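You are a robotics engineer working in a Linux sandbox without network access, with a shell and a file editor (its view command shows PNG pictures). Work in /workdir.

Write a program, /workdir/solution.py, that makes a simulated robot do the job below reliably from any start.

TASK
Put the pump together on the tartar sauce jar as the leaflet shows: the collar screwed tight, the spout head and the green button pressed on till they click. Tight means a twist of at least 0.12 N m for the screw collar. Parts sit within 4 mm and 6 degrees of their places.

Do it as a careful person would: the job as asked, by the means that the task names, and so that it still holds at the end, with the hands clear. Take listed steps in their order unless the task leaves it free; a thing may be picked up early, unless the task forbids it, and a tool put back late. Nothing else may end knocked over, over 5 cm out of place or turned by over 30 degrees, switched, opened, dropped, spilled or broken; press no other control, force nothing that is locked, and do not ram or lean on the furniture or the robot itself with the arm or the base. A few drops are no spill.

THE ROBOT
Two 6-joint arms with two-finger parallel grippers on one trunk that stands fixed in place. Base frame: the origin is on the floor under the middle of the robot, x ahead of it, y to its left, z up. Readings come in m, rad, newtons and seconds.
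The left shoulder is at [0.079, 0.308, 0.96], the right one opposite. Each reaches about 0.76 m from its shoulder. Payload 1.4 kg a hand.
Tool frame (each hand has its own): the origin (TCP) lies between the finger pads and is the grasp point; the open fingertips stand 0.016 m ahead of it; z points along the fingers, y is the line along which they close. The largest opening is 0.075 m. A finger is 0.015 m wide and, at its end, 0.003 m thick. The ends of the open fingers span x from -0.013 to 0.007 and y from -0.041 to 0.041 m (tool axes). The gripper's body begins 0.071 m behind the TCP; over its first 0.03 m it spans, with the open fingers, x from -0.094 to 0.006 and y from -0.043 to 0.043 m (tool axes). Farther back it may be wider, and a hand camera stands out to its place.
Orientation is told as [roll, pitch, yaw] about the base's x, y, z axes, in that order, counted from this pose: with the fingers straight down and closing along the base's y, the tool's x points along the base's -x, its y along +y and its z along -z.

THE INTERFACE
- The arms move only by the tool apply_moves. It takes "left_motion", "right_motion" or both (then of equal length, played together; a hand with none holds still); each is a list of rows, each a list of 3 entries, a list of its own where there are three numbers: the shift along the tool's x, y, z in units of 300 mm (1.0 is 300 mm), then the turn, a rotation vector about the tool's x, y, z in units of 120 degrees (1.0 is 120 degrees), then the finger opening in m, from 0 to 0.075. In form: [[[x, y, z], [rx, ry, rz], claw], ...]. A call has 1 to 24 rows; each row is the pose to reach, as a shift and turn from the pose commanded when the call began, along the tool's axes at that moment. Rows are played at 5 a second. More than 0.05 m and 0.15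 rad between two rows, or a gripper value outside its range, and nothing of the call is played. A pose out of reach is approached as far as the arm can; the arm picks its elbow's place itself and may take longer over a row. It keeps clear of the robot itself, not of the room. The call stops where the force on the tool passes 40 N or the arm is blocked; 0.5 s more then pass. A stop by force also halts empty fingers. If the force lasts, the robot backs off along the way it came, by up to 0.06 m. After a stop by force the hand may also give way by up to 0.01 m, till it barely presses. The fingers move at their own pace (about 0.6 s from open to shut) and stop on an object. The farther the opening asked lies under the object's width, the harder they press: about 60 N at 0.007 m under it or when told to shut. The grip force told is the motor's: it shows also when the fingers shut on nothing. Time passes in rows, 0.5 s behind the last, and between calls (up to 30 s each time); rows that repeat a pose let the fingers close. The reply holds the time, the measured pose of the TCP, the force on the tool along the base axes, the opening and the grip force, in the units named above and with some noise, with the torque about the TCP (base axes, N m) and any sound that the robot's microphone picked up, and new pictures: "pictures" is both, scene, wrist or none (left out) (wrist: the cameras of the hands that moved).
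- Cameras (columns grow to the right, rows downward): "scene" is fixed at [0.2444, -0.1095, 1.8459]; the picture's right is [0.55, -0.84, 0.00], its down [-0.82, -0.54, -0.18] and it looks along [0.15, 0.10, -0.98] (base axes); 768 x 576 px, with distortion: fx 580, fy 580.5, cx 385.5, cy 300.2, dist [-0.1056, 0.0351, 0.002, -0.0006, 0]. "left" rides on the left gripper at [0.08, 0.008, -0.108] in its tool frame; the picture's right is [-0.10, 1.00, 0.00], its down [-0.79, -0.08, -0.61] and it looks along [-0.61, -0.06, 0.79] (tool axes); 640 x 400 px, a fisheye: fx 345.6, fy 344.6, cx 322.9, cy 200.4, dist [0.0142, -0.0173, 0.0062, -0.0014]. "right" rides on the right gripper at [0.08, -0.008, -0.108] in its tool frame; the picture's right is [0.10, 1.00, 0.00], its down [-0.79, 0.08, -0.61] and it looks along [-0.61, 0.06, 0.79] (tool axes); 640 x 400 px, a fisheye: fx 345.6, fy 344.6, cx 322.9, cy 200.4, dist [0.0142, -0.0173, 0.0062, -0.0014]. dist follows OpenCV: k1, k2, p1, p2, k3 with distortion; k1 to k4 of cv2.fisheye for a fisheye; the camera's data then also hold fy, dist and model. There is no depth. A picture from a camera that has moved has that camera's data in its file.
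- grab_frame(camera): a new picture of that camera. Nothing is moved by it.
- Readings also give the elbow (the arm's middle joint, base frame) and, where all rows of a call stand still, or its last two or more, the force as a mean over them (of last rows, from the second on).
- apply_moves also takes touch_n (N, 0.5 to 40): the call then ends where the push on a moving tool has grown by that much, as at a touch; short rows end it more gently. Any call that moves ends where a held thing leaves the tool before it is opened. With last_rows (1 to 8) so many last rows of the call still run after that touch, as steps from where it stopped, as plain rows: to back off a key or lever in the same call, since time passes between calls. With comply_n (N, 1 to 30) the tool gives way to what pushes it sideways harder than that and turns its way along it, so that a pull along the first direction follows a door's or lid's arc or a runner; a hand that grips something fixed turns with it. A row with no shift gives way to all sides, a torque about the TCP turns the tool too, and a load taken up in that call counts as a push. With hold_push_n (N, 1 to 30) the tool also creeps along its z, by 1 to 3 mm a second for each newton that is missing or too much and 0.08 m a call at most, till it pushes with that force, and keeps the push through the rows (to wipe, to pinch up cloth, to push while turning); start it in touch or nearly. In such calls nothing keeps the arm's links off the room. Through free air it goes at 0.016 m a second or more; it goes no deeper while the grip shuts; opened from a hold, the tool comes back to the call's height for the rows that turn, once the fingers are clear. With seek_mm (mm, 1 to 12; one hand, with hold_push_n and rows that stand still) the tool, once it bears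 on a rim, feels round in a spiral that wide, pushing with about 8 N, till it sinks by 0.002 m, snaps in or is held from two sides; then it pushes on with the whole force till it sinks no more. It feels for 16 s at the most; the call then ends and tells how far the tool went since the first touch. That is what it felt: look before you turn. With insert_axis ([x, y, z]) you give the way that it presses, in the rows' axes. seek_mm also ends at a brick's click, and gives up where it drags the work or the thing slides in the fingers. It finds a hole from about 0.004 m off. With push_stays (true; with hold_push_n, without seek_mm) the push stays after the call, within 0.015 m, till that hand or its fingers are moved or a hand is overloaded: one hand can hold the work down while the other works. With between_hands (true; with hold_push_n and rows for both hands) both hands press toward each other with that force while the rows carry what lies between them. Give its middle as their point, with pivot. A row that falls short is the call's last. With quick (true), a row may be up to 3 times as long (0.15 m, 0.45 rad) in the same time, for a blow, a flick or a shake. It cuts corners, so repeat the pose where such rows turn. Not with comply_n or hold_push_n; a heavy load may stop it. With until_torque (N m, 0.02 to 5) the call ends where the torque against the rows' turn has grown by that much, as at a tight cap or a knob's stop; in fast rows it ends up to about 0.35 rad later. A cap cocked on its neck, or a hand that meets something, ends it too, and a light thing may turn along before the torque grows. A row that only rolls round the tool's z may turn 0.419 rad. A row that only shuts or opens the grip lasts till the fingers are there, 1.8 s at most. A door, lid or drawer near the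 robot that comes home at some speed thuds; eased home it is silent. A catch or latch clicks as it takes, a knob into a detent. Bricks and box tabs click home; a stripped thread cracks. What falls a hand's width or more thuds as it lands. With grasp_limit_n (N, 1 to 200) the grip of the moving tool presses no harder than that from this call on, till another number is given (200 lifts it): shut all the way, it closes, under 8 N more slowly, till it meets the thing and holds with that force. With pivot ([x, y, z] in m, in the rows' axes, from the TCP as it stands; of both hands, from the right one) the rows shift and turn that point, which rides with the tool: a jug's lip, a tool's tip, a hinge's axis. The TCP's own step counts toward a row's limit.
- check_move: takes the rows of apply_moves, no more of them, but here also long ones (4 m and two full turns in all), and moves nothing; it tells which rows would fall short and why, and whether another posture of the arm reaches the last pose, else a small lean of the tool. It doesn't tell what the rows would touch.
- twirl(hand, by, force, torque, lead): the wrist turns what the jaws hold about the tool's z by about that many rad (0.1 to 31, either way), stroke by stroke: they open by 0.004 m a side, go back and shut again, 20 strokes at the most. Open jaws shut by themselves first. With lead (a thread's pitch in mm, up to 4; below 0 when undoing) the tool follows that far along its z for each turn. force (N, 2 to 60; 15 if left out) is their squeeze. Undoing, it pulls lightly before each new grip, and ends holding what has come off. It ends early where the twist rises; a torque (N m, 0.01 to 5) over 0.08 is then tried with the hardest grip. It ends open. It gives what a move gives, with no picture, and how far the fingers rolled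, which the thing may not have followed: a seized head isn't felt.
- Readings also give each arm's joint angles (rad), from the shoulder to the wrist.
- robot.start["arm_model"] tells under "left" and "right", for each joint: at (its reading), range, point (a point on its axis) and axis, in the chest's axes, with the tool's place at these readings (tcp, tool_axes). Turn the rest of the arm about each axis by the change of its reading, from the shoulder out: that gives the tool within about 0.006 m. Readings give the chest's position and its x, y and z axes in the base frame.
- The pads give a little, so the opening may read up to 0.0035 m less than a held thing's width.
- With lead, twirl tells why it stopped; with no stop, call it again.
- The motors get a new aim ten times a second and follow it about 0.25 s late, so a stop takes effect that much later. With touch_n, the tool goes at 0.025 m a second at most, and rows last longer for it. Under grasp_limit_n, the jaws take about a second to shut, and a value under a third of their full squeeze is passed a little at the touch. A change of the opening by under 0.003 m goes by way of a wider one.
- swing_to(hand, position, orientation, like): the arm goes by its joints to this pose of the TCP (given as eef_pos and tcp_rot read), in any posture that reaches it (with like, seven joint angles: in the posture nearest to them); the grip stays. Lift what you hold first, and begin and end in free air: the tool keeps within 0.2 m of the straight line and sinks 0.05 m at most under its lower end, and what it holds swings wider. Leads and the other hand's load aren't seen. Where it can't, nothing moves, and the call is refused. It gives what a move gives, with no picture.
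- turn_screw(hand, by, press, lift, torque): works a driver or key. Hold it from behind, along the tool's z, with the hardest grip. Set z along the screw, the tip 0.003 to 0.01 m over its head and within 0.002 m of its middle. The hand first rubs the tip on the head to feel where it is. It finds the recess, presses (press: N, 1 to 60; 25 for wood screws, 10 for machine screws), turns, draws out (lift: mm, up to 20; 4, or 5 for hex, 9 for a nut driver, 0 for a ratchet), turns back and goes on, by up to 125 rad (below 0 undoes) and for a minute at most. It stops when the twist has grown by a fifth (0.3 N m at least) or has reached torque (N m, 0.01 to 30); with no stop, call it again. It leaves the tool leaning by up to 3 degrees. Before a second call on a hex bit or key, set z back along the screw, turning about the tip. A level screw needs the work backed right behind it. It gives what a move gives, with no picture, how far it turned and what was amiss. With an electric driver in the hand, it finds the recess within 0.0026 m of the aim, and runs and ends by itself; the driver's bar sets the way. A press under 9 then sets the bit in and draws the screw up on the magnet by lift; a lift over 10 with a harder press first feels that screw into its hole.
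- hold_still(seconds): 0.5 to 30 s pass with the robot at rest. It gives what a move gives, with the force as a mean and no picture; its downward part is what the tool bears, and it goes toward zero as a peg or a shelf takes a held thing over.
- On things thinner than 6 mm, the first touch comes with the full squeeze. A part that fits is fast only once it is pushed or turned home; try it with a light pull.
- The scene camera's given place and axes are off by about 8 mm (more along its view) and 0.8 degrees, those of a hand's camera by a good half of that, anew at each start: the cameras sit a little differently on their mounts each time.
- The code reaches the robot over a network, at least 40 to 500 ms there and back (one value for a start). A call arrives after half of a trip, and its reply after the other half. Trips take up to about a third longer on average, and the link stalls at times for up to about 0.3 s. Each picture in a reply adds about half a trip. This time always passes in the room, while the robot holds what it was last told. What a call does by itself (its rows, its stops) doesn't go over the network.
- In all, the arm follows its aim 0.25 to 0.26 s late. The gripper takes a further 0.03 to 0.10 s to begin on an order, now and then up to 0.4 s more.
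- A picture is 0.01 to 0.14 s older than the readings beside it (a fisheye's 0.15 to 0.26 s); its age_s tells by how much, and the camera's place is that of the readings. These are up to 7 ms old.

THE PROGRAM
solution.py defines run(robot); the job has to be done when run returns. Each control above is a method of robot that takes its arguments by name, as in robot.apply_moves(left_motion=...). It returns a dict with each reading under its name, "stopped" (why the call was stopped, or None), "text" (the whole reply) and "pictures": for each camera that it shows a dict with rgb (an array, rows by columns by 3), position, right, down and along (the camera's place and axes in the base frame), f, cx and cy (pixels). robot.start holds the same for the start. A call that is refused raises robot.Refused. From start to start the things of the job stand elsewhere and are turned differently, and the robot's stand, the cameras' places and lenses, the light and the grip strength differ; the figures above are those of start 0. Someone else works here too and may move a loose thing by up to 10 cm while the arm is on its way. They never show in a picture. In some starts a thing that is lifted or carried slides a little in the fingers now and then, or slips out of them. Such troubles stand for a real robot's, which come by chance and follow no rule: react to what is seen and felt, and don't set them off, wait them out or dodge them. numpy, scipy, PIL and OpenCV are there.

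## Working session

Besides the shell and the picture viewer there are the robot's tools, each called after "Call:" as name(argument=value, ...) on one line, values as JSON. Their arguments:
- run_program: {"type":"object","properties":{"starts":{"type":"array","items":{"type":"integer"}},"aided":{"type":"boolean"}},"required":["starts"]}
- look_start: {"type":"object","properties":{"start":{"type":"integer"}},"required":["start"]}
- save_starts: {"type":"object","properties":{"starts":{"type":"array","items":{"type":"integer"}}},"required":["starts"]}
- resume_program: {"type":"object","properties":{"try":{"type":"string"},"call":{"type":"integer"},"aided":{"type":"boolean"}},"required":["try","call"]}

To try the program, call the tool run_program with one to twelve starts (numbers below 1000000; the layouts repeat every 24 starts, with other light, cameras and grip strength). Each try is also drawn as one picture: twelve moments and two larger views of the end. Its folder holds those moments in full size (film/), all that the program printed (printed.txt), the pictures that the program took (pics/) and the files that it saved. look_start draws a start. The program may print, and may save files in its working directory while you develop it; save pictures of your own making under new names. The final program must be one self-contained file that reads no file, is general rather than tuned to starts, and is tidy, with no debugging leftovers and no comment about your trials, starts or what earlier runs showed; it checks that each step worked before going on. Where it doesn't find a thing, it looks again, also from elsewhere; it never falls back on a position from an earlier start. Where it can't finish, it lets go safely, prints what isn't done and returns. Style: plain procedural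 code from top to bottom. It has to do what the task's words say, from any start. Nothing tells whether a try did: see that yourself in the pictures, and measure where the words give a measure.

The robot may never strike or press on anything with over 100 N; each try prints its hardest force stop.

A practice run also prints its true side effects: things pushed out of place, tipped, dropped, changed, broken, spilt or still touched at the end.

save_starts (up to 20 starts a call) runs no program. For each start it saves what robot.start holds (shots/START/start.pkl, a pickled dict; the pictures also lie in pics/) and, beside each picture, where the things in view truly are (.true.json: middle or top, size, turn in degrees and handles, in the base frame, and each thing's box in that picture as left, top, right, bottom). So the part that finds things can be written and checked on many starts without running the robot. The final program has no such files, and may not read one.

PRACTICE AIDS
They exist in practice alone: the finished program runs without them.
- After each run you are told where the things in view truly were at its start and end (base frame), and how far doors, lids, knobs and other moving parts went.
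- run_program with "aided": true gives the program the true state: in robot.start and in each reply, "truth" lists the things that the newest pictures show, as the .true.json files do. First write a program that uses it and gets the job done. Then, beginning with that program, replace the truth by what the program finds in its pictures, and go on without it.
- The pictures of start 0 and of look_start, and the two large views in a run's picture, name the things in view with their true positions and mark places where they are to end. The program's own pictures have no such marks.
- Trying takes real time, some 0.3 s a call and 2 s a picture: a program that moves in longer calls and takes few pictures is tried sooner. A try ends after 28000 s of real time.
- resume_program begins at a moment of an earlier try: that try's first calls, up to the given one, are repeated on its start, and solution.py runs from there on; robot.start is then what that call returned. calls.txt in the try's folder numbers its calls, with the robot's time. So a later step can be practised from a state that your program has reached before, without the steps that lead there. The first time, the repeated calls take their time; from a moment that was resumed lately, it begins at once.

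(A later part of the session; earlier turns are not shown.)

View /workdir/pics/sheet0.png

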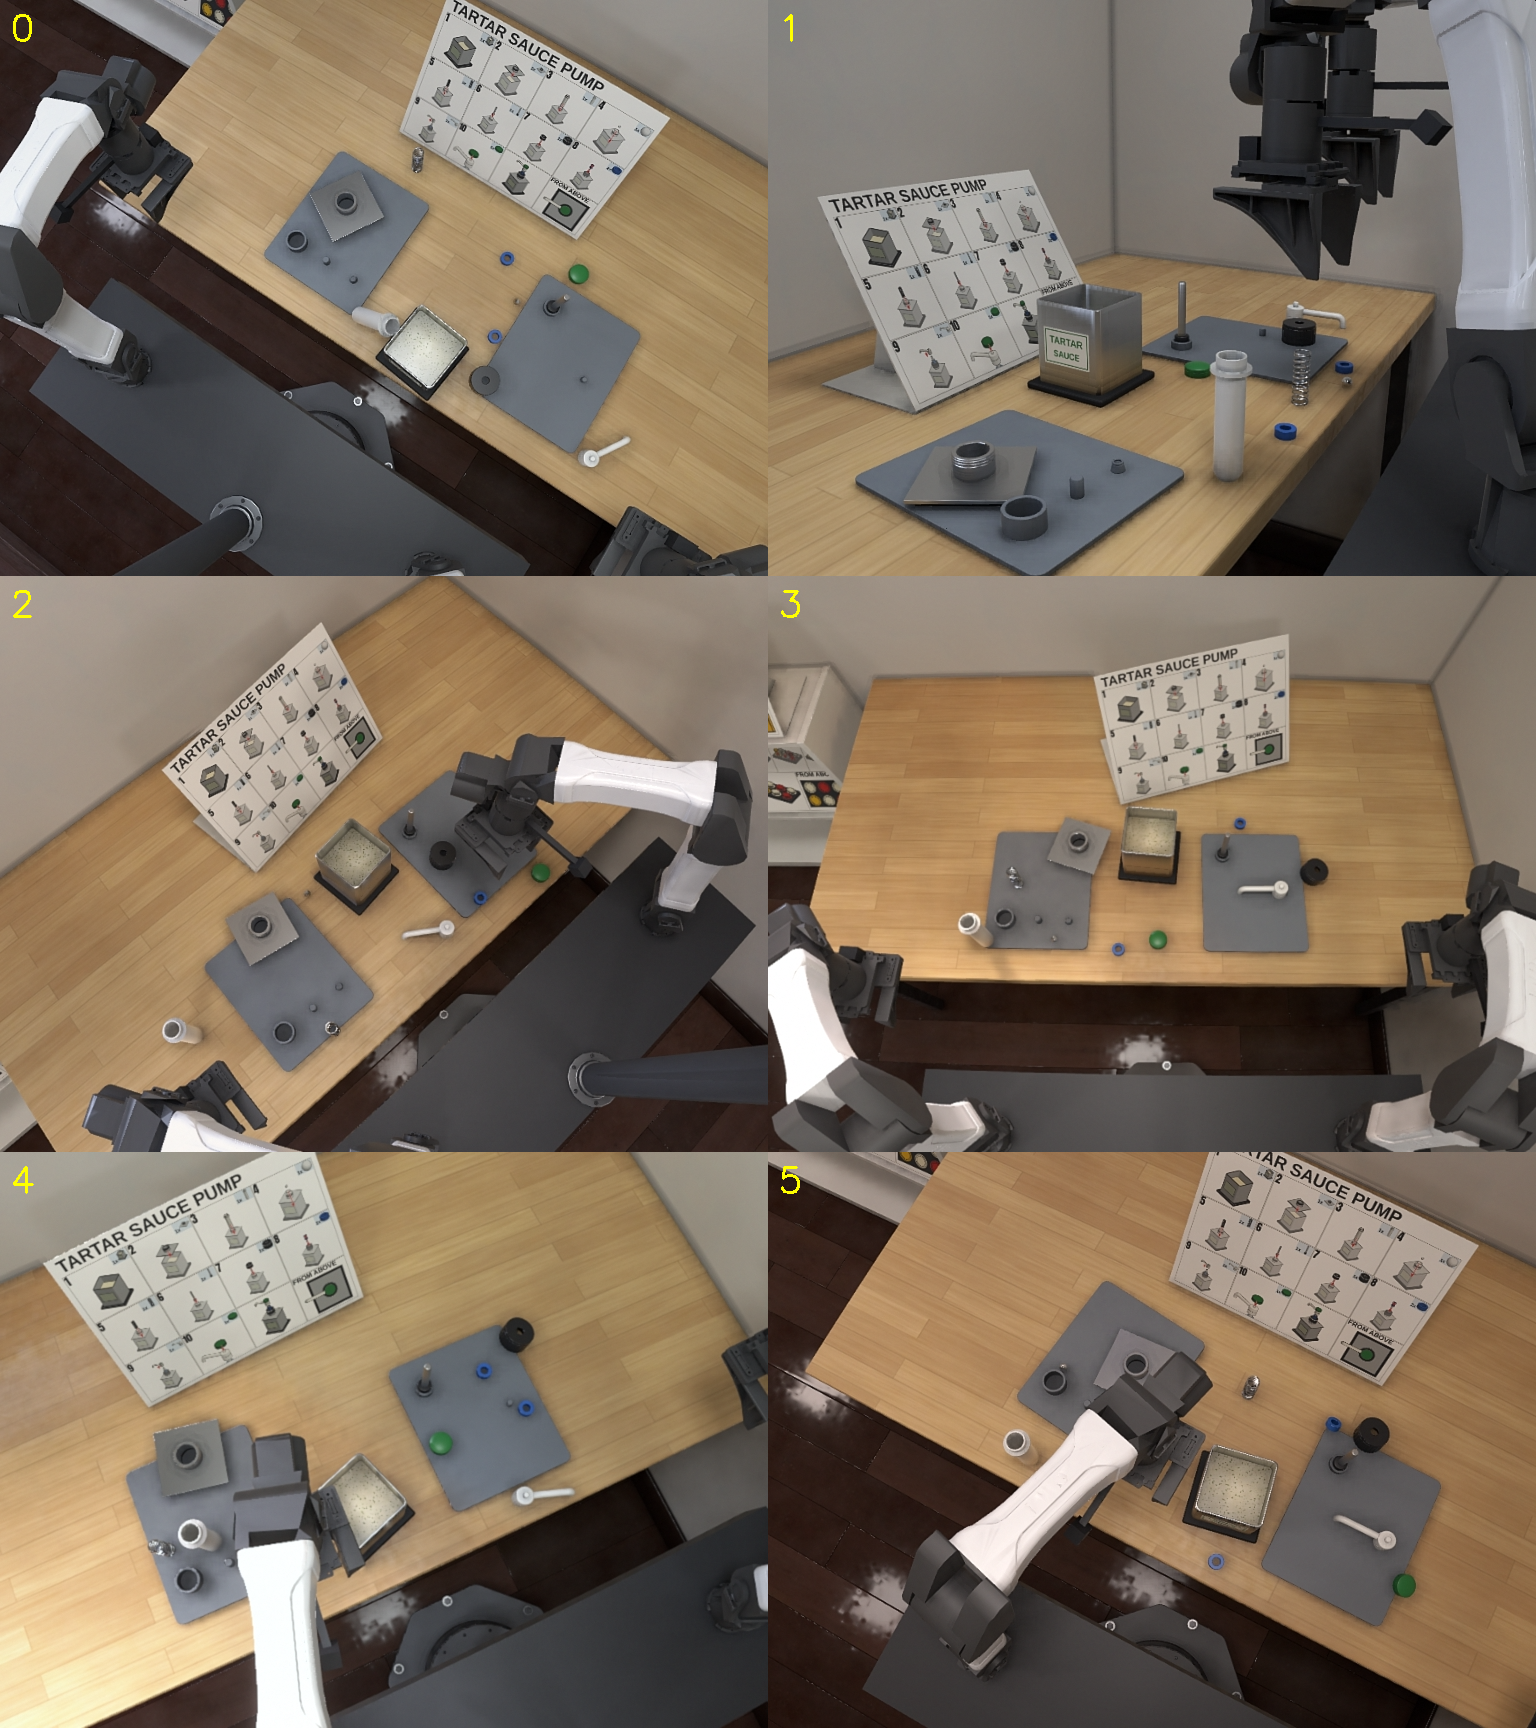

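View /workdir/pics/sheet1.png

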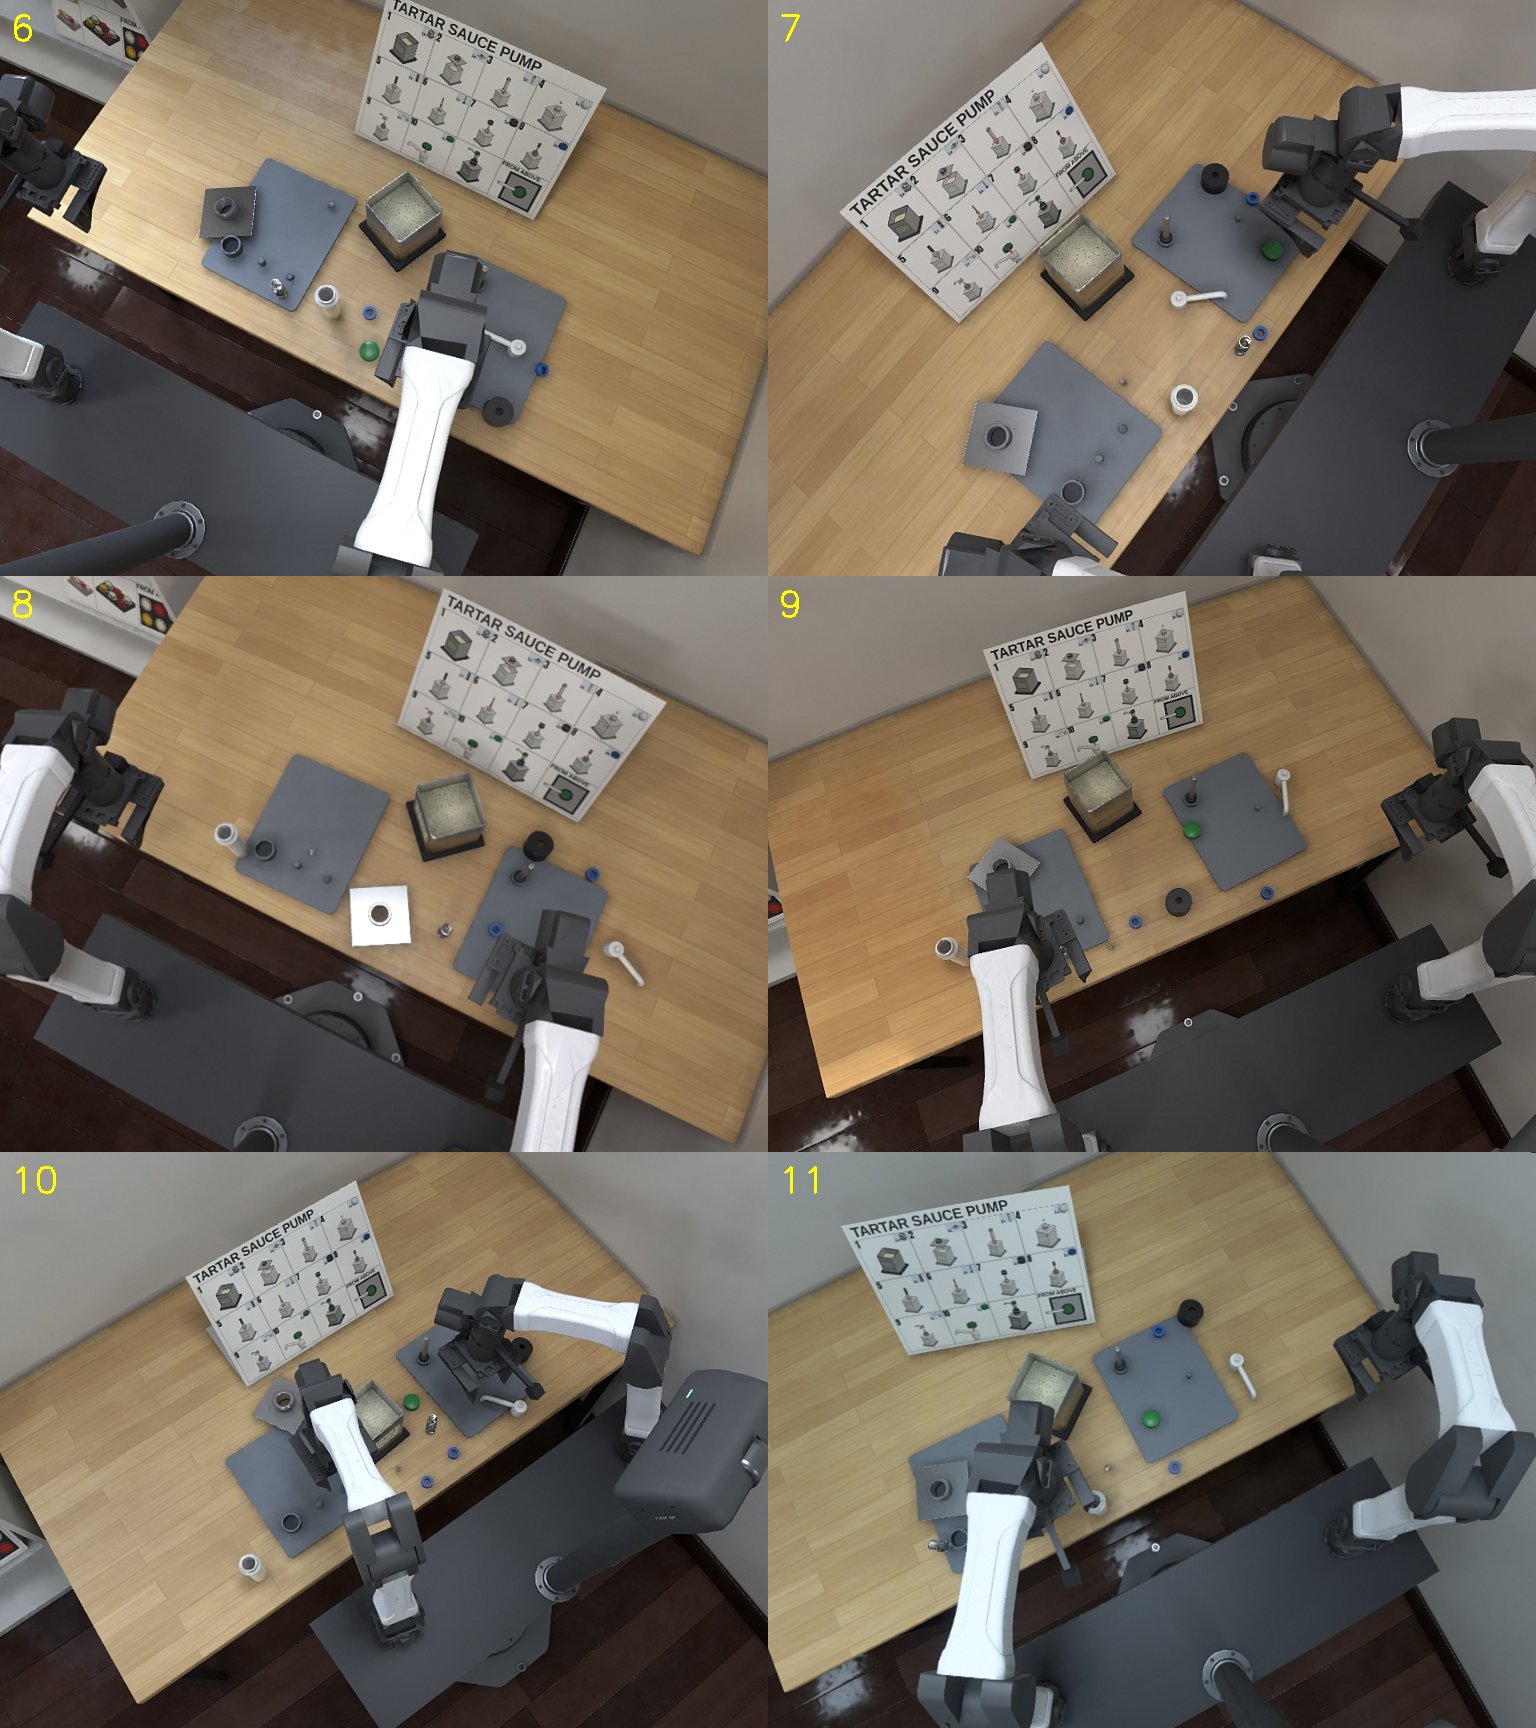

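View /workdir/pics/sheet2.png

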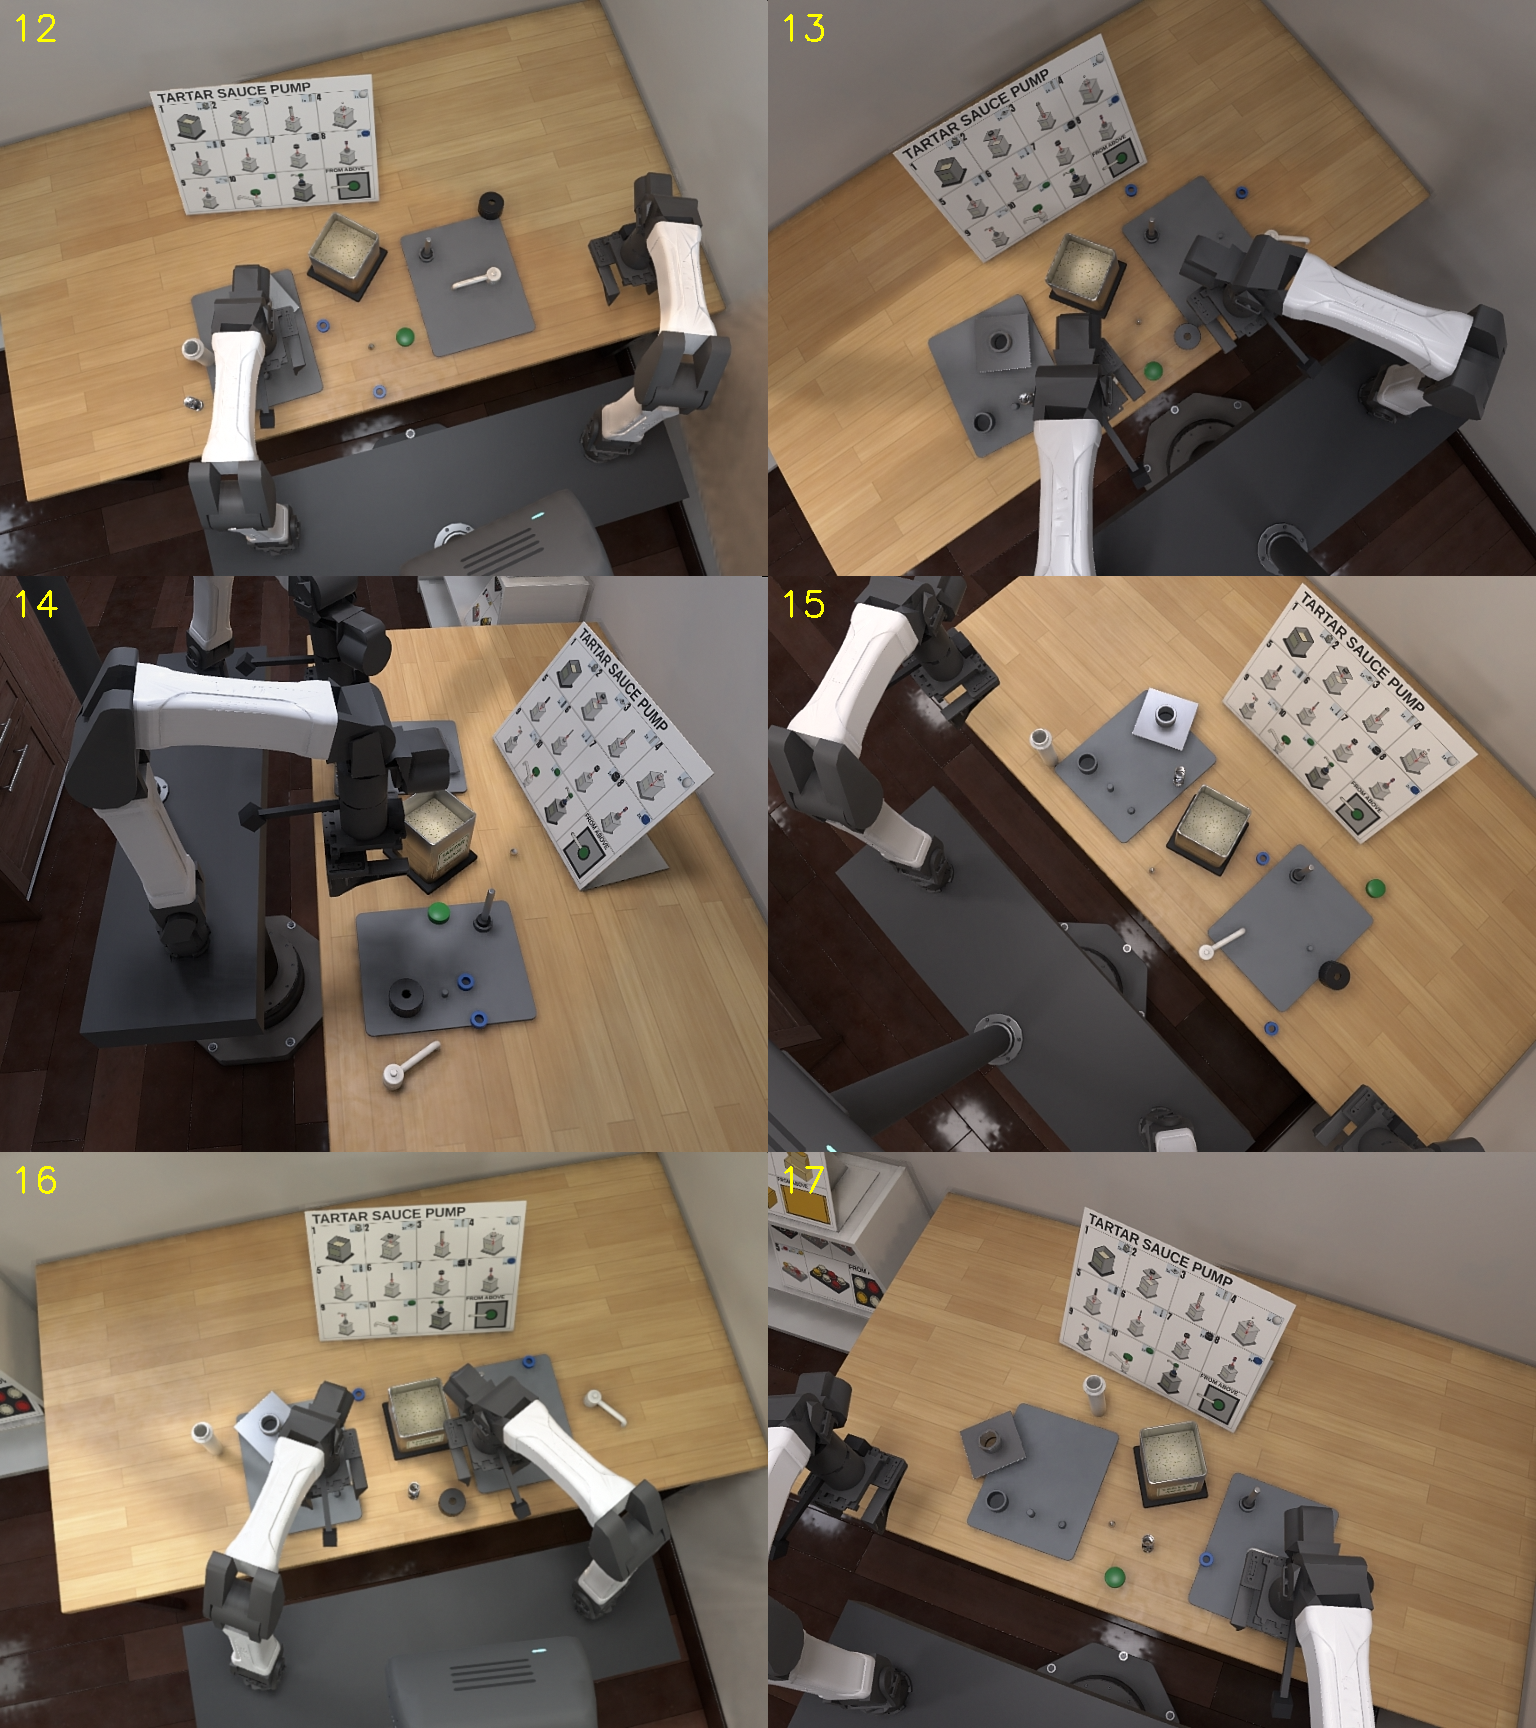

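View /workdir/pics/sheet3.png

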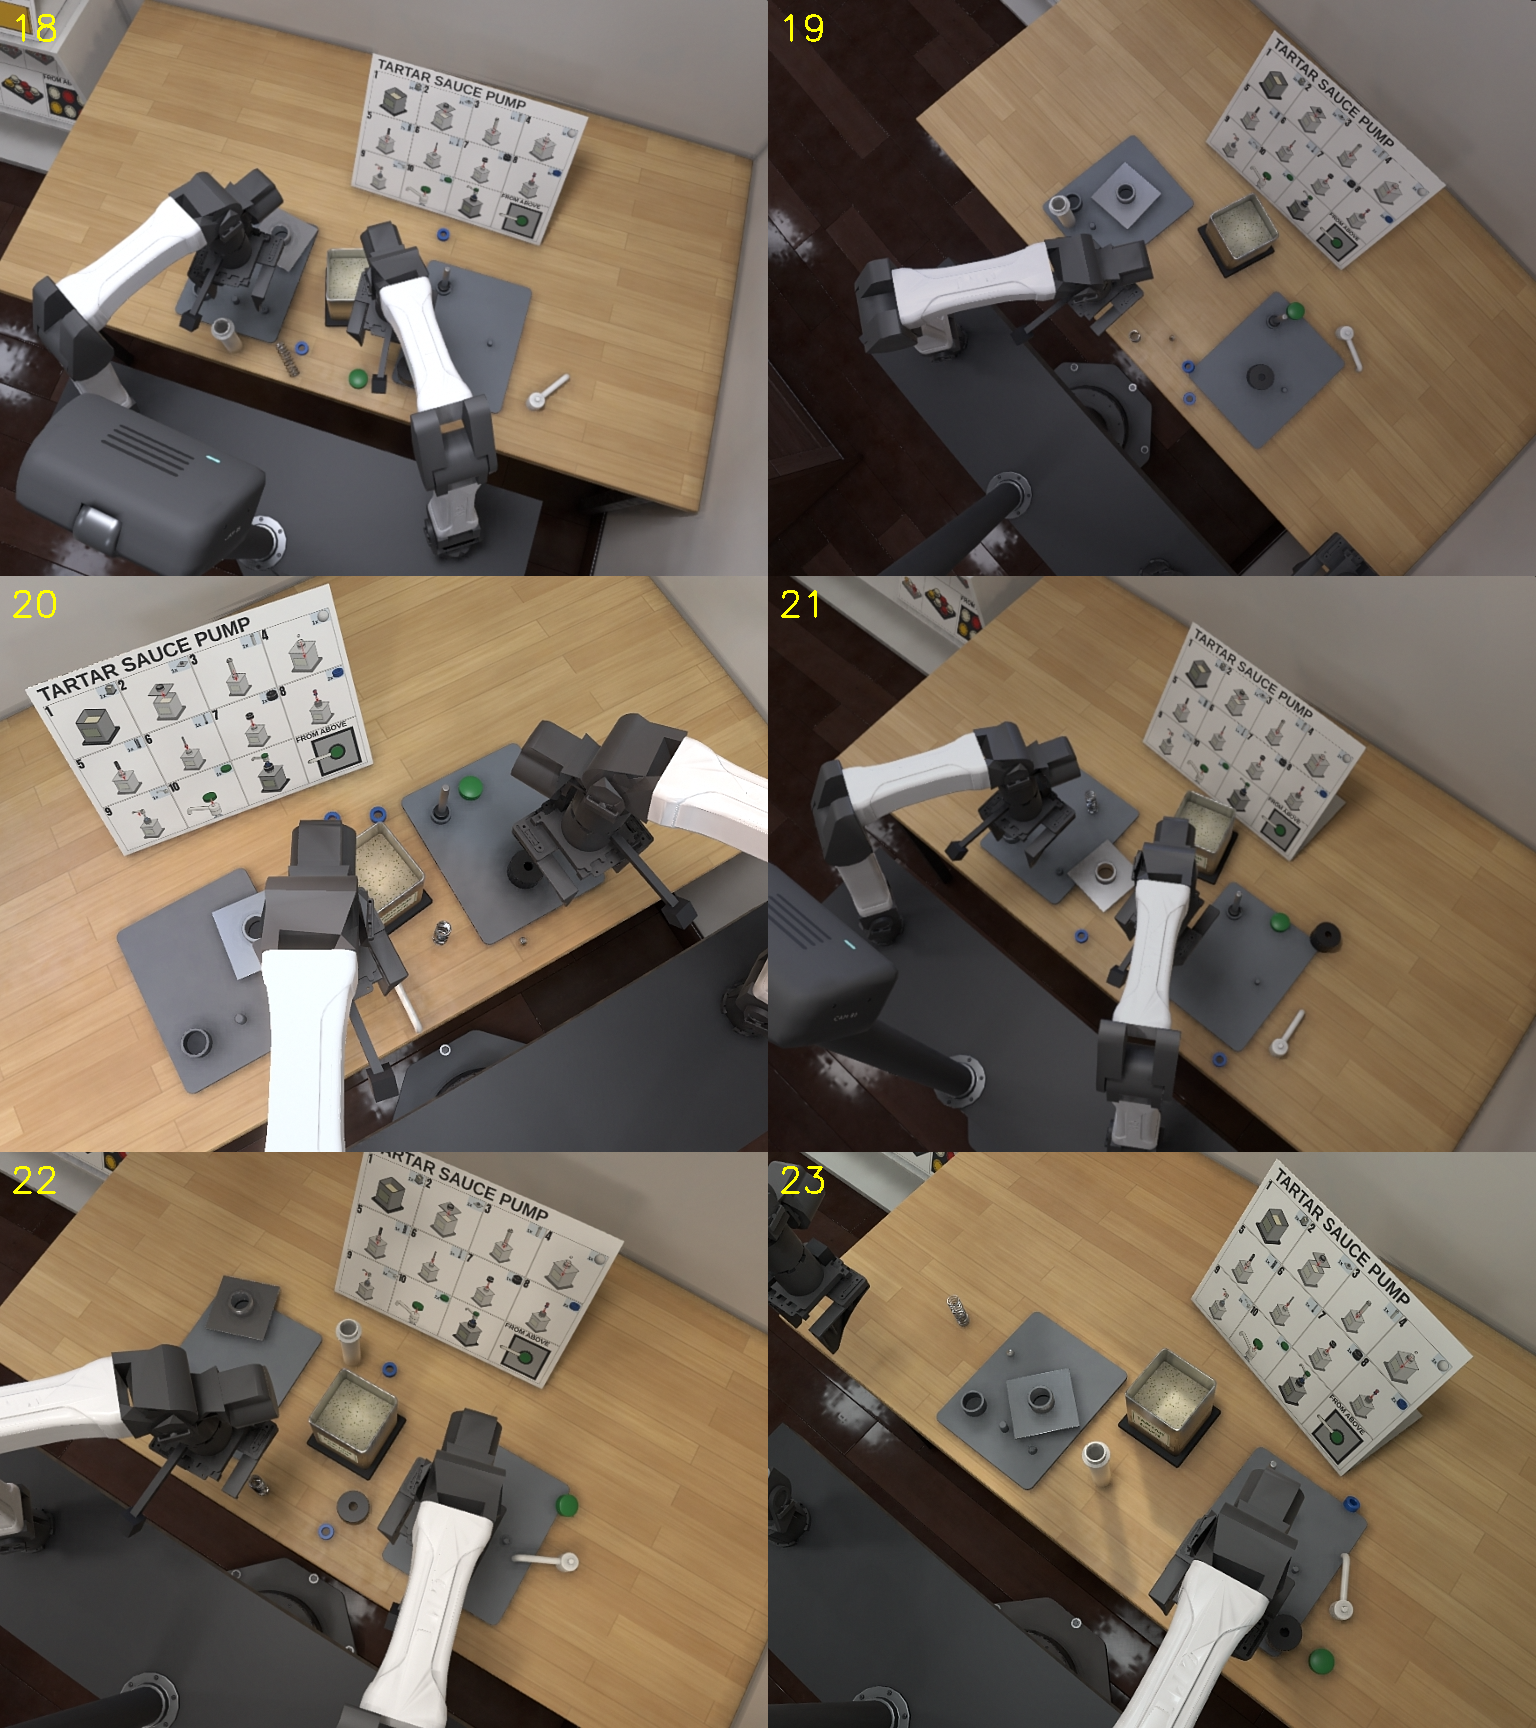

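```bash
mkdir -p /workdir/dev && cd /workdir && cat > dev/kin.py <<'EOF'
import numpy as np, cv2
from scipy.spatial.transform import Rotation as Rot
R0=np.diag([-1.,1,-1])
def rv(v): return cv2.Rodrigues(np.asarray(v,float))[0]
def lg(R): return Rot.from_matrix(R).as_rotvec()
def from_rpy(r): return Rot.from_euler('xyz',r).as_matrix()@R0
def to_rpy(R): return Rot.from_matrix(R@R0).as_euler('xyz')
def ori(yaw,tilt,roll=0): return rv([0,0,yaw])@rv([0,-tilt,0])@R0@rv([0,0,roll])
J=[0,1,3,4,5,6]
class Arm:
    def __init__(s,st,h):
        m=st['arm_model'][h]; c=np.array(st['chest position'])
        s.at=np.array(m['at'])[J]; s.pt=np.array(m['point'])[J]+c; s.ax=np.array(m['axis'])[J]; s.ax/=np.linalg.norm(s.ax,axis=1)[:,None]
        s.rg=np.array(m['range'])[J]; s.p=np.array(m['tcp'])+c; s.R=Rot.from_matrix(np.array(m['tool_axes']).T).as_matrix()
    def fk(s,q,jac=False):
        R=np.eye(3);t=np.zeros(3);A=[];P=[]
        for i in range(6):
            A.append(R@s.ax[i]);P.append(R@s.pt[i]+t)
            r=rv(s.ax[i]*(q[i]-s.at[i])); t=t+R@(s.pt[i]-r@s.pt[i]); R=R@r
        p=R@s.p+t;Ro=R@s.R
        if jac:
            A=np.array(A);P=np.array(P)
            return p,Ro,np.vstack([np.cross(A,p-P).T,A.T]),A,P
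        return p,Ro
    def ik(s,p,R,q=None):
        if q is None:
            d=p-s.pt[0]; q=np.array([np.arctan2(d[1],d[0])*s.ax[0,2],0.6,1.5,0.6,1.57,0])
        q=np.array(q,float)
        for k in range(60):
            a,b,Jm,_,_=s.fk(q,True); e=np.r_[p-a,lg(R@b.T)]
            W=np.array([1,1,1,.2,.2,.2]); e*=W; Jm=Jm*W[:,None]
            if np.linalg.norm(e)<1e-5: break
            dq=np.linalg.solve(Jm.T@Jm+1e-4*np.eye(6),Jm.T@e)
            q=np.clip(q+dq*min(1,.3/abs(dq).max()),s.rg[:,0],s.rg[:,1])
        return q,np.linalg.norm(e)
EOF
cat > dev/explore1.py <<'EOF'
import time,pickle,os
def run(robot):
    print(os.getcwd(), os.path.exists('/workdir/dev/kin.py'))
    st=robot.start; log=[st]
    def rec(r,show=False):
        log.append(r)
        if show: print(r['text']); print([k for k in r]); print()
        return r
    def sw(h,p,R,show=False):
        t=time.time()
        try: r=rec(robot.swing_to(hand=h,position=list(map(float,p)),orientation=list(map(float,to_rpy(R)))),show)
        except robot.Refused as e: print('refused',p,e); return
        print(h,np.round(p,3),'err mm',np.round((np.array(r[h+'_eef_pos'])-p)*1e3,1),np.round(np.degrees(lg(from_rpy(r[h+'_tcp_rot'])@R.T)),2),r[h+'_force'],r[h+'_joint angles'],'t',r['t'],round(time.time()-t,2))
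        t=time.time()
        r=rec(robot.grab_frame(camera=h),show); print(' pic',round(time.time()-t,2))
    sw('left',np.array([0.45,0.3,1.0]),ori(0,0.4),True)
    sw('left',np.array([0.66,0.12,1.02]),ori(-0.3,0.75))
    sw('left',np.array([0.70,0.10,0.97]),ori(-0.3,0.8))
    sw('left',np.array([0.68,-0.03,0.97]),ori(-0.45,0.9))
    sw('left',np.array([0.59,-0.02,0.92]),ori(-0.5,0.7))
    sw('left',np.array([0.53,0.26,0.85]),ori(0,0.3))
    sw('left',np.array([0.53,0.26,0.81]),ori(0,0.6))
    sw('left',np.array([0.45,0.3,1.0]),ori(0,0.4))
    sw('left',np.array([0.33,0.12,0.91]),ori(-0.6,0.2))
    sw('left',np.array([0.35,0.4,1.0]),ori(0,0.2))
    sw('right',np.array([0.4,-0.33,0.95]),ori(0,0.2))
    sw('right',np.array([0.41,-0.33,0.82]),ori(0,0.2))
    sw('right',np.array([0.42,-0.44,0.82]),ori(-0.4,0.4))
    sw('right',np.array([0.50,-0.23,0.88]),ori(0.2,0.4))
    sw('right',np.array([0.33,-0.16,0.86]),ori(0.5,0.2))
    r=rec(robot.apply_moves(right_motion=[[[0,0,-0.1],[0,0,0],0.0]]*3,pictures='both'),True)
    r=rec(robot.apply_moves(right_motion=[[[0,0,-0.1],[0,0,0],0.03]]*3,pictures='wrist'))
    print(robot.check_move(right_motion=[[[-1.5,0,0],[0,0,0],0.03]])['text'])
    pickle.dump(log,open('log.pkl','wb'))
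EOF
cat dev/kin.py dev/explore1.py > solution.py
```

```text
(no output)
```

Call:
run_program(starts=[1], aided=true)

```text
start 1: the program ran to its end; ended at 29 s after 30 calls; force stops 0; side effects: none; picture: runs/003_start1/film.png
truly, at the start (base frame, m): steel sauce jar middle [0.619, -0.034, 0.802], turned 178.0 degrees; square jar lid middle [0.554, 0.259, 0.765], turned 32.0 degrees; pump barrel middle [0.346, 0.106, 0.807], turned 129.0 degrees; valve ball middle [0.311, -0.202, 0.747], turned -91.0 degrees; pump spring middle [0.348, -0.116, 0.775], turned 145.0 degrees; pump plunger middle [0.575, -0.21, 0.8], turned -90.0 degrees; portion ring middle [0.329, -0.015, 0.745], turned 140.0 degrees; portion ring middle [0.332, -0.258, 0.745], turned -150.0 degrees; screw collar middle [0.429, -0.332, 0.763], turned 10.0 degrees; spout head middle [0.439, -0.451, 0.758], turned 13.0 degrees; push button middle [0.51, -0.14, 0.748], turned 172.0 degrees; grey spout board middle [0.495, -0.275, 0.75], turned -90.0 degrees; grey pump board middle [0.525, 0.225, 0.755], turned -95.0 degrees
truly, at the end (base frame, m): steel sauce jar middle [0.607, -0.012, 0.802], turned 167.0 degrees; square jar lid middle [0.554, 0.259, 0.765], turned 32.0 degrees; pump barrel middle [0.346, 0.106, 0.807], turned 129.0 degrees; valve ball middle [0.311, -0.202, 0.747], turned -91.0 degrees; pump spring middle [0.348, -0.116, 0.775], turned 145.0 degrees; pump plunger middle [0.575, -0.21, 0.8], turned -90.0 degrees; portion ring middle [0.329, -0.015, 0.745], turned 140.0 degrees; portion ring middle [0.332, -0.258, 0.745], turned -150.0 degrees; screw collar middle [0.429, -0.332, 0.763], turned 10.0 degrees; spout head middle [0.439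, -0.451, 0.758], turned 13.0 degrees; push button middle [0.51, -0.14, 0.748], turned 172.0 degrees; grey spout board middle [0.495, -0.275, 0.75], turned -90.0 degrees; grey pump board middle [0.525, 0.225, 0.755], turned -95.0 degrees
0.9] [0.592, 0.23, 0.0, 1.845, 0.901, 1.562, 0.002] t 12.8 1.99
 pic 2.48
left [0.35 0.4  1.  ] err mm [ 2.9  3.4 -7.5] [0.67 0.24 1.45] [0.3, 0.3, -1.2] [-0.323, 0.133, 0.0, 1.62, 1.201, 1.525, -0.293] t 15.1 1.58
 pic 2.27
right [ 0.4  -0.33  0.95] err mm [-4.2 -0.9  4.8] [ 0.18  0.57 -3.  ] [-0.4, 0.4, 1.8] [-0.093, 0.243, 0.0, 1.637, 1.073, 1.56, -0.038] t 17.1 1.7
 pic 2.73
right [ 0.41 -0.33  0.82] err mm [-16.8  -1.6  -0.7] [ 0.04  3.84 -1.09] [0.1, -1.4, 0.6] [-0.091, 0.445, 0.0, 1.932, 0.634, 1.56, -0.072] t 18.8 1.65
 pic 2.23
right [ 0.42 -0.44  0.82] err mm [-8.1 -0.7 -8.2] [0.78 2.59 0.81] [2.9, -2.6, -1.0] [-0.377, 0.438, 0.0, 1.993, 0.358, 1.578, 0.005] t 20.7 1.85
 pic 2.47
right [ 0.5  -0.23  0.88] err mm [ 8.6 10.1 10.9] [ 1.01 -3.65  0.18] [-3.2, -0.1, 0.5] [0.173, 0.489, 0.0, 1.592, 0.595, 1.552, -0.026] t 22.7 2.03
 pic 3.13
right [ 0.33 -0.16  0.86] err mm [ 0.4  1.8 -2.2] [0.14 0.8  0.56] [1.9, 0.6, -0.8] [0.48, 0.227, 0.0, 2.058, 0.668, 1.557, -0.028] t 24.6 2.26
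 pic 2.67
t: 26.7
left_eef_pos: [0.3495, 0.4012, 0.9936]
left_tcp_rot: [-0.002, -0.182, 0.012]
left_force: [0.1, -0.4, -1.2]
left_mean force: [-0.23, 0.0, -1.66]
left_ft_torque: [0.02, -0.03, 0.08]
left_gripper_width: 0.0748
left_gripper_force: 0.0
left_joint angles: [-0.325, 0.131, 0.0, 1.614, 1.222, 1.513, -0.307]
left_elbow: [0.109, 0.3145, 1.2217]
right_eef_pos: [0.3204, -0.163, 0.8847]
right_tcp_rot: [0.009, -0.19, 0.511]
right_force: [-0.6, 0.2, -0.8]
right_mean force: [0.24, -0.21, -1.2]
right_ft_torque: [0.01, -0.01, 0.0]
right_gripper_width: 0.0001
right_gripper_force: 38.2
right_joint angles: [0.482, 0.141, 0.0, 2.044, 0.766, 1.557, -0.03]
right_elbow: [0.1106, -0.2741, 1.2244]
right joints allow a turn about the tool's z of: [2.094, -2.094]
chest position: [-0.0001, -0.0001, 0.9599]
chest axes: [[1.0, 0.0, 0.0], [0.0, 1.0, 0.0], [0.0, 0.0, 1.0]]
['stopped', 'text', 't', 'left_eef_pos', 'left_tcp_rot', 'left_force', 'left_mean force', 'left_ft_torque', 'left_gripper_width', 'left_gripper_force', 'left_joint angles', 'left_elbow', 'right_eef_pos', 'right_tcp_rot', 'right_force', 'right_mean force', 'right_ft_torque', 'right_gripper_width', 'right_gripper_force', 'right_joint angles', 'right_elbow', "right joints allow a turn about the tool's z of", 'chest position', 'chest axes', 'truth', 'pictures']

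right hand would fall short: row 1 (row 1: joint 4 at its end (1 is at the shoulder); short by 0.259 m and 0.0 rad; no clear posture reaches the last pose from here)
```

```bash
cd /workdir; ls runs/003_start1 runs/003_start1/pics; head -c 5000 runs/003_start1/printed.txt; cat runs/003_start1/calls.txt | head -8
cat > dev/sheet.py <<'EOF'
import sys,cv2,numpy as np,os
def sheet(files,out,cols=2,scale=1,flip=False):
    ims=[]
    for f in files:
        im=cv2.imread(f) if isinstance(f,str) else f
        if flip: im=im[::-1,::-1].copy()
        if scale!=1: im=cv2.resize(im,None,fx=scale,fy=scale,interpolation=cv2.INTER_AREA if scale<1 else cv2.INTER_CUBIC)
        if isinstance(f,str): cv2.putText(im,os.path.basename(f)[:-4],(4,14),0,.45,(0,255,255),1)
        ims.append(im)
    H=max(i.shape[0] for i in ims);W=max(i.shape[1] for i in ims)
    rows=(len(ims)+cols-1)//cols;S=np.zeros((H*rows,W*cols,3),np.uint8)
    for k,im in enumerate(ims): S[k//cols*H:k//cols*H+im.shape[0],k%cols*W:k%cols*W+im.shape[1]]=im
    cv2.imwrite(out,S)
if __name__=='__main__':
    sheet(sys.argv[4:],'/workdir/pics/s.png',int(sys.argv[1]),float(sys.argv[2]),int(sys.argv[3]))
EOF
python3 dev/sheet.py 2 1 1 $(ls runs/003_start1/pics/*left.png | head -8)
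```

```text
runs/003_start1:
calls.txt
film
film.png
log.pkl
pics
printed.txt
solution.py

runs/003_start1/pics:
000_left.json
000_left.png
000_right.json
000_right.png
000_scene.json
000_scene.png
002_left.json
002_left.png
007_left.json
007_left.png
010_left.json
010_left.png
012_left.json
012_left.png
015_left.json
015_left.png
017_left.json
017_left.png
019_left.json
019_left.png
022_right.json
022_right.png
024_right.json
024_right.png
026_right.json
026_right.png
029_right.json
029_right.png
031_right.json
031_right.png
032_right.json
032_right.png
032_scene.json
032_scene.png
033_right.json
033_right.png
/workdir/runs/003_start1 True
t: 1.4
left_eef_pos: [0.4436, 0.3007, 0.9885]
left_tcp_rot: [-0.01, -0.351, 0.054]
left_force: [2.3, 1.2, -0.4]
left_ft_torque: [0.03, 0.07, 0.03]
left_gripper_width: 0.0748
left_gripper_force: 0.0
left_joint angles: [-0.003, 0.271, 0.0, 1.482, 1.038, 1.578, 0.047]
left_elbow: [0.1521, 0.3018, 1.2157]
right_eef_pos: [0.2812, -0.1797, 1.0161]
right_tcp_rot: [0.009, 0.007, 0.005]
right_force: [0.9, -0.2, 0.2]
right_ft_torque: [-0.01, -0.01, 0.0]
right_gripper_width: 0.0752
right_gripper_force: 0.0
right_joint angles: [0.421, 0.082, 0.0, 1.597, 1.464, 1.56, 0.415]
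right_elbow: [0.0979, -0.2832, 1.2248]
chest position: [-0.0001, -0.0001, 0.9599]
chest axes: [[1.0, 0.0001, 0.0], [-0.0001, 1.0, 0.0001], [0.0, -0.0001, 1.0]]
['stopped', 'text', 't', 'left_eef_pos', 'left_tcp_rot', 'left_force', 'left_ft_torque', 'left_gripper_width', 'left_gripper_force', 'left_joint angles', 'left_elbow', 'right_eef_pos', 'right_tcp_rot', 'right_force', 'right_ft_torque', 'right_gripper_width', 'right_gripper_force', 'right_joint angles', 'right_elbow', 'chest position', 'chest axes', 'truth', 'pictures']

left [0.45 0.3  1.  ] err mm [ -6.4   0.7 -11.5] [-0.61  2.79  2.88] [2.3, 1.2, -0.4] [-0.003, 0.271, 0.0, 1.482, 1.038, 1.578, 0.047] t 1.4 1.55
taken
['stopped', 'text', 'taken', 'truth', 'pictures']

 pic 2.58
refused [0.66 0.12 1.02] it found no way there; nothing moved
refused [0.7  0.1  0.97] it found no way there; nothing moved
refused [ 0.68 -0.03  0.97] it found no way there; nothing moved
left [ 0.59 -0.02  0.92] err mm [-15.6  -6.8  -7.4] [ 1.08  1.89 -2.06] [-4.8, 1.2, -1.8] [0.571, 1.031, 0.0, 0.644, 0.803, 1.592, 0.026] t 4.8 1.68
 pic 2.1
left [0.53 0.26 0.85] err mm [  0.3  13.2 -14.8] [0.08 1.43 2.04] [3.8, 1.6, -0.2] [0.059, 0.78, 0.0, 1.311, 0.778, 1.599, 0.089] t 6.9 2.23
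 pic 2.18
left [0.53 0.26 0.81] err mm [-17.3   2.5 -19.8] [-0.58  5.5   0.47] [4.7, -0.4, -1.1] [0.089, 0.628, 0.0, 1.827, 0.183, 1.609, 0.089] t 8.8 1.94
 pic 2.35
left [0.45 0.3  1.  ] err mm [21.4  0.9 19.3] [ 0.41 -7.27  0.98] [-3.7, -0.3, 0.6] [0.002, 0.223, 0.0, 1.461, 0.93, 1.585, 0.014] t 10.8 1.82
 pic 2.88
left [0.33 0.12 0.91] err mm [-5.5  0.1 -3.1] [0.71 1.94 0.36] [1.8, -2.1, 0.9] [0.592, 0.23, 0.0, 1.845, 0.901, 1.562, 0.002] t 12.8 1.99
 pic 2.48
left [0.35 0.4  1.  ] err mm [ 2.9  3.4 -7.5] [0.67 0.24 1.45] [0.3, 0.3, -1.2] [-0.323, 0.133, 0.0, 1.62, 1.201, 1.525, -0.293] t 15.1 1.58
 pic 2.27
right [ 0.4  -0.33  0.95] err mm [-4.2 -0.9  4.8] [ 0.18  0.57 -3.  ] [-0.4, 0.4, 1.8] [-0.093, 0.243, 0.0, 1.637, 1.073, 1.56, -0.038] t 17.1 1.7
 pic 2.73
right [ 0.41 -0.33  0.82] err mm [-16.8  -1.6  -0.7] [ 0.04  3.84 -1.09] [0.1, -1.4, 0.6] [-0.091, 0.445, 0.0, 1.932, 0.634, 1.56, -0.072] t 18.8 1.65
 pic 2.23
right [ 0.42 -0.44  0.82] err mm [-8.1 -0.7 -8.2] [0.78 2.59 0.81] [2.9, -2.6, -1.0] [-0.377, 0.438, 0.0, 1.993, 0.358, 1.578, 0.005] t 20.7 1.85
 pic 2.47
right [ 0.5  -0.23  0.88] err mm [ 8.6 10.1 10.9] [ 1.01 -3.65  0.18] [-3.2, -0.1, 0.5] [0.173, 0.489, 0.0, 1.592, 0.595, 1.552, -0.026] t 22.7 2.03
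 pic 3.13
right [ 0.33 -0.16  0.86] err mm [ 0.4  1.8 -2.2] [0.14 0.8  0.56] [1.9, 0.6, -0.8] [0.48, 0.227, 0.0, 2.058, 0.668, 1.557, -0.028] t 24.6 2.26
 pic 2.67
t: 26.7
left_eef_pos: [0.3495, 0.4012, 0.9936]
left_tcp_rot: [-0.002, -0.182, 0.012]
left_force: [0.1, -0.4, -1.2]
left_mean force: [-0.23, 0.0, -1.66]
left_ft_torque: [0.02, -0.03, 0.08]
left_gripper_width: 0.0748
left_gripper_force: 0.0
left_joint angles: [-0.325, 0.131, 0.0, 1.614, 1.222, 1.513, -0.307]
left_elbow: [0.109, 0.3145, 1.2217]
right_eef_pos: [0.3204, -0.163, 0.8847]
right_tcp_rot: [0.009, -0.19, 0.511]
right_force: [-0.6, 0.2, -0.8]
right_mean force: [0.24, -0.21, -1.2]
right_ft_torque: [0.01, -0.01, 0.0]
right_gripper_width: 0.0001
right_gripper_force: 38.2
right_joint angles: [0.482, 0.141, 0.0, 2.044, 0.766, 1.557, -0.03]
right_elbow: [0.1106, -0.2741, 1.2244]
right joints allow a turn about the tool's z of: [2.094, -2.094]
chest position: [-0.0001, -0.0001, 0.9599]
chest axes: [[1.0, 0.0, 0.0], [0.0, 1.0, 0.0], [0.0, 0.0, 1.0]]
['stopped', 'text', 't', 'left_eef_pos', 'left_tcp_rot', 'left_force', 'left_mean force', 'left_ft_torque', 'left_gripper_width', 'left_gripper_force', 'left_joint angles', 'left_elbow', 'right_eef_pos', 'right_tcp_rot', 'right_force', 'right_mean force', 'right_ft_torque', 'right_gripper_width', 'right_gripper_force', 'right_joint angles', 'right_elbow', "right joints allow a turn about the tool's z of", 'chest position', 'chest axes', 'truth', 'pictures']

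right hand would fall short: row 1 (row 1: joint 4 at its end (1 is at the shoulder); short by 0.259 m and 0.0 rad; no clear posture reaches the last pose from here)
1 1.4 s swing_to
2 1.8 s grab_frame
3 4.8 s swing_to
4 5.2 s grab_frame
5 6.9 s swing_to
6 7.2 s grab_frame
7 8.8 s swing_to
8 9.2 s grab_frame
```

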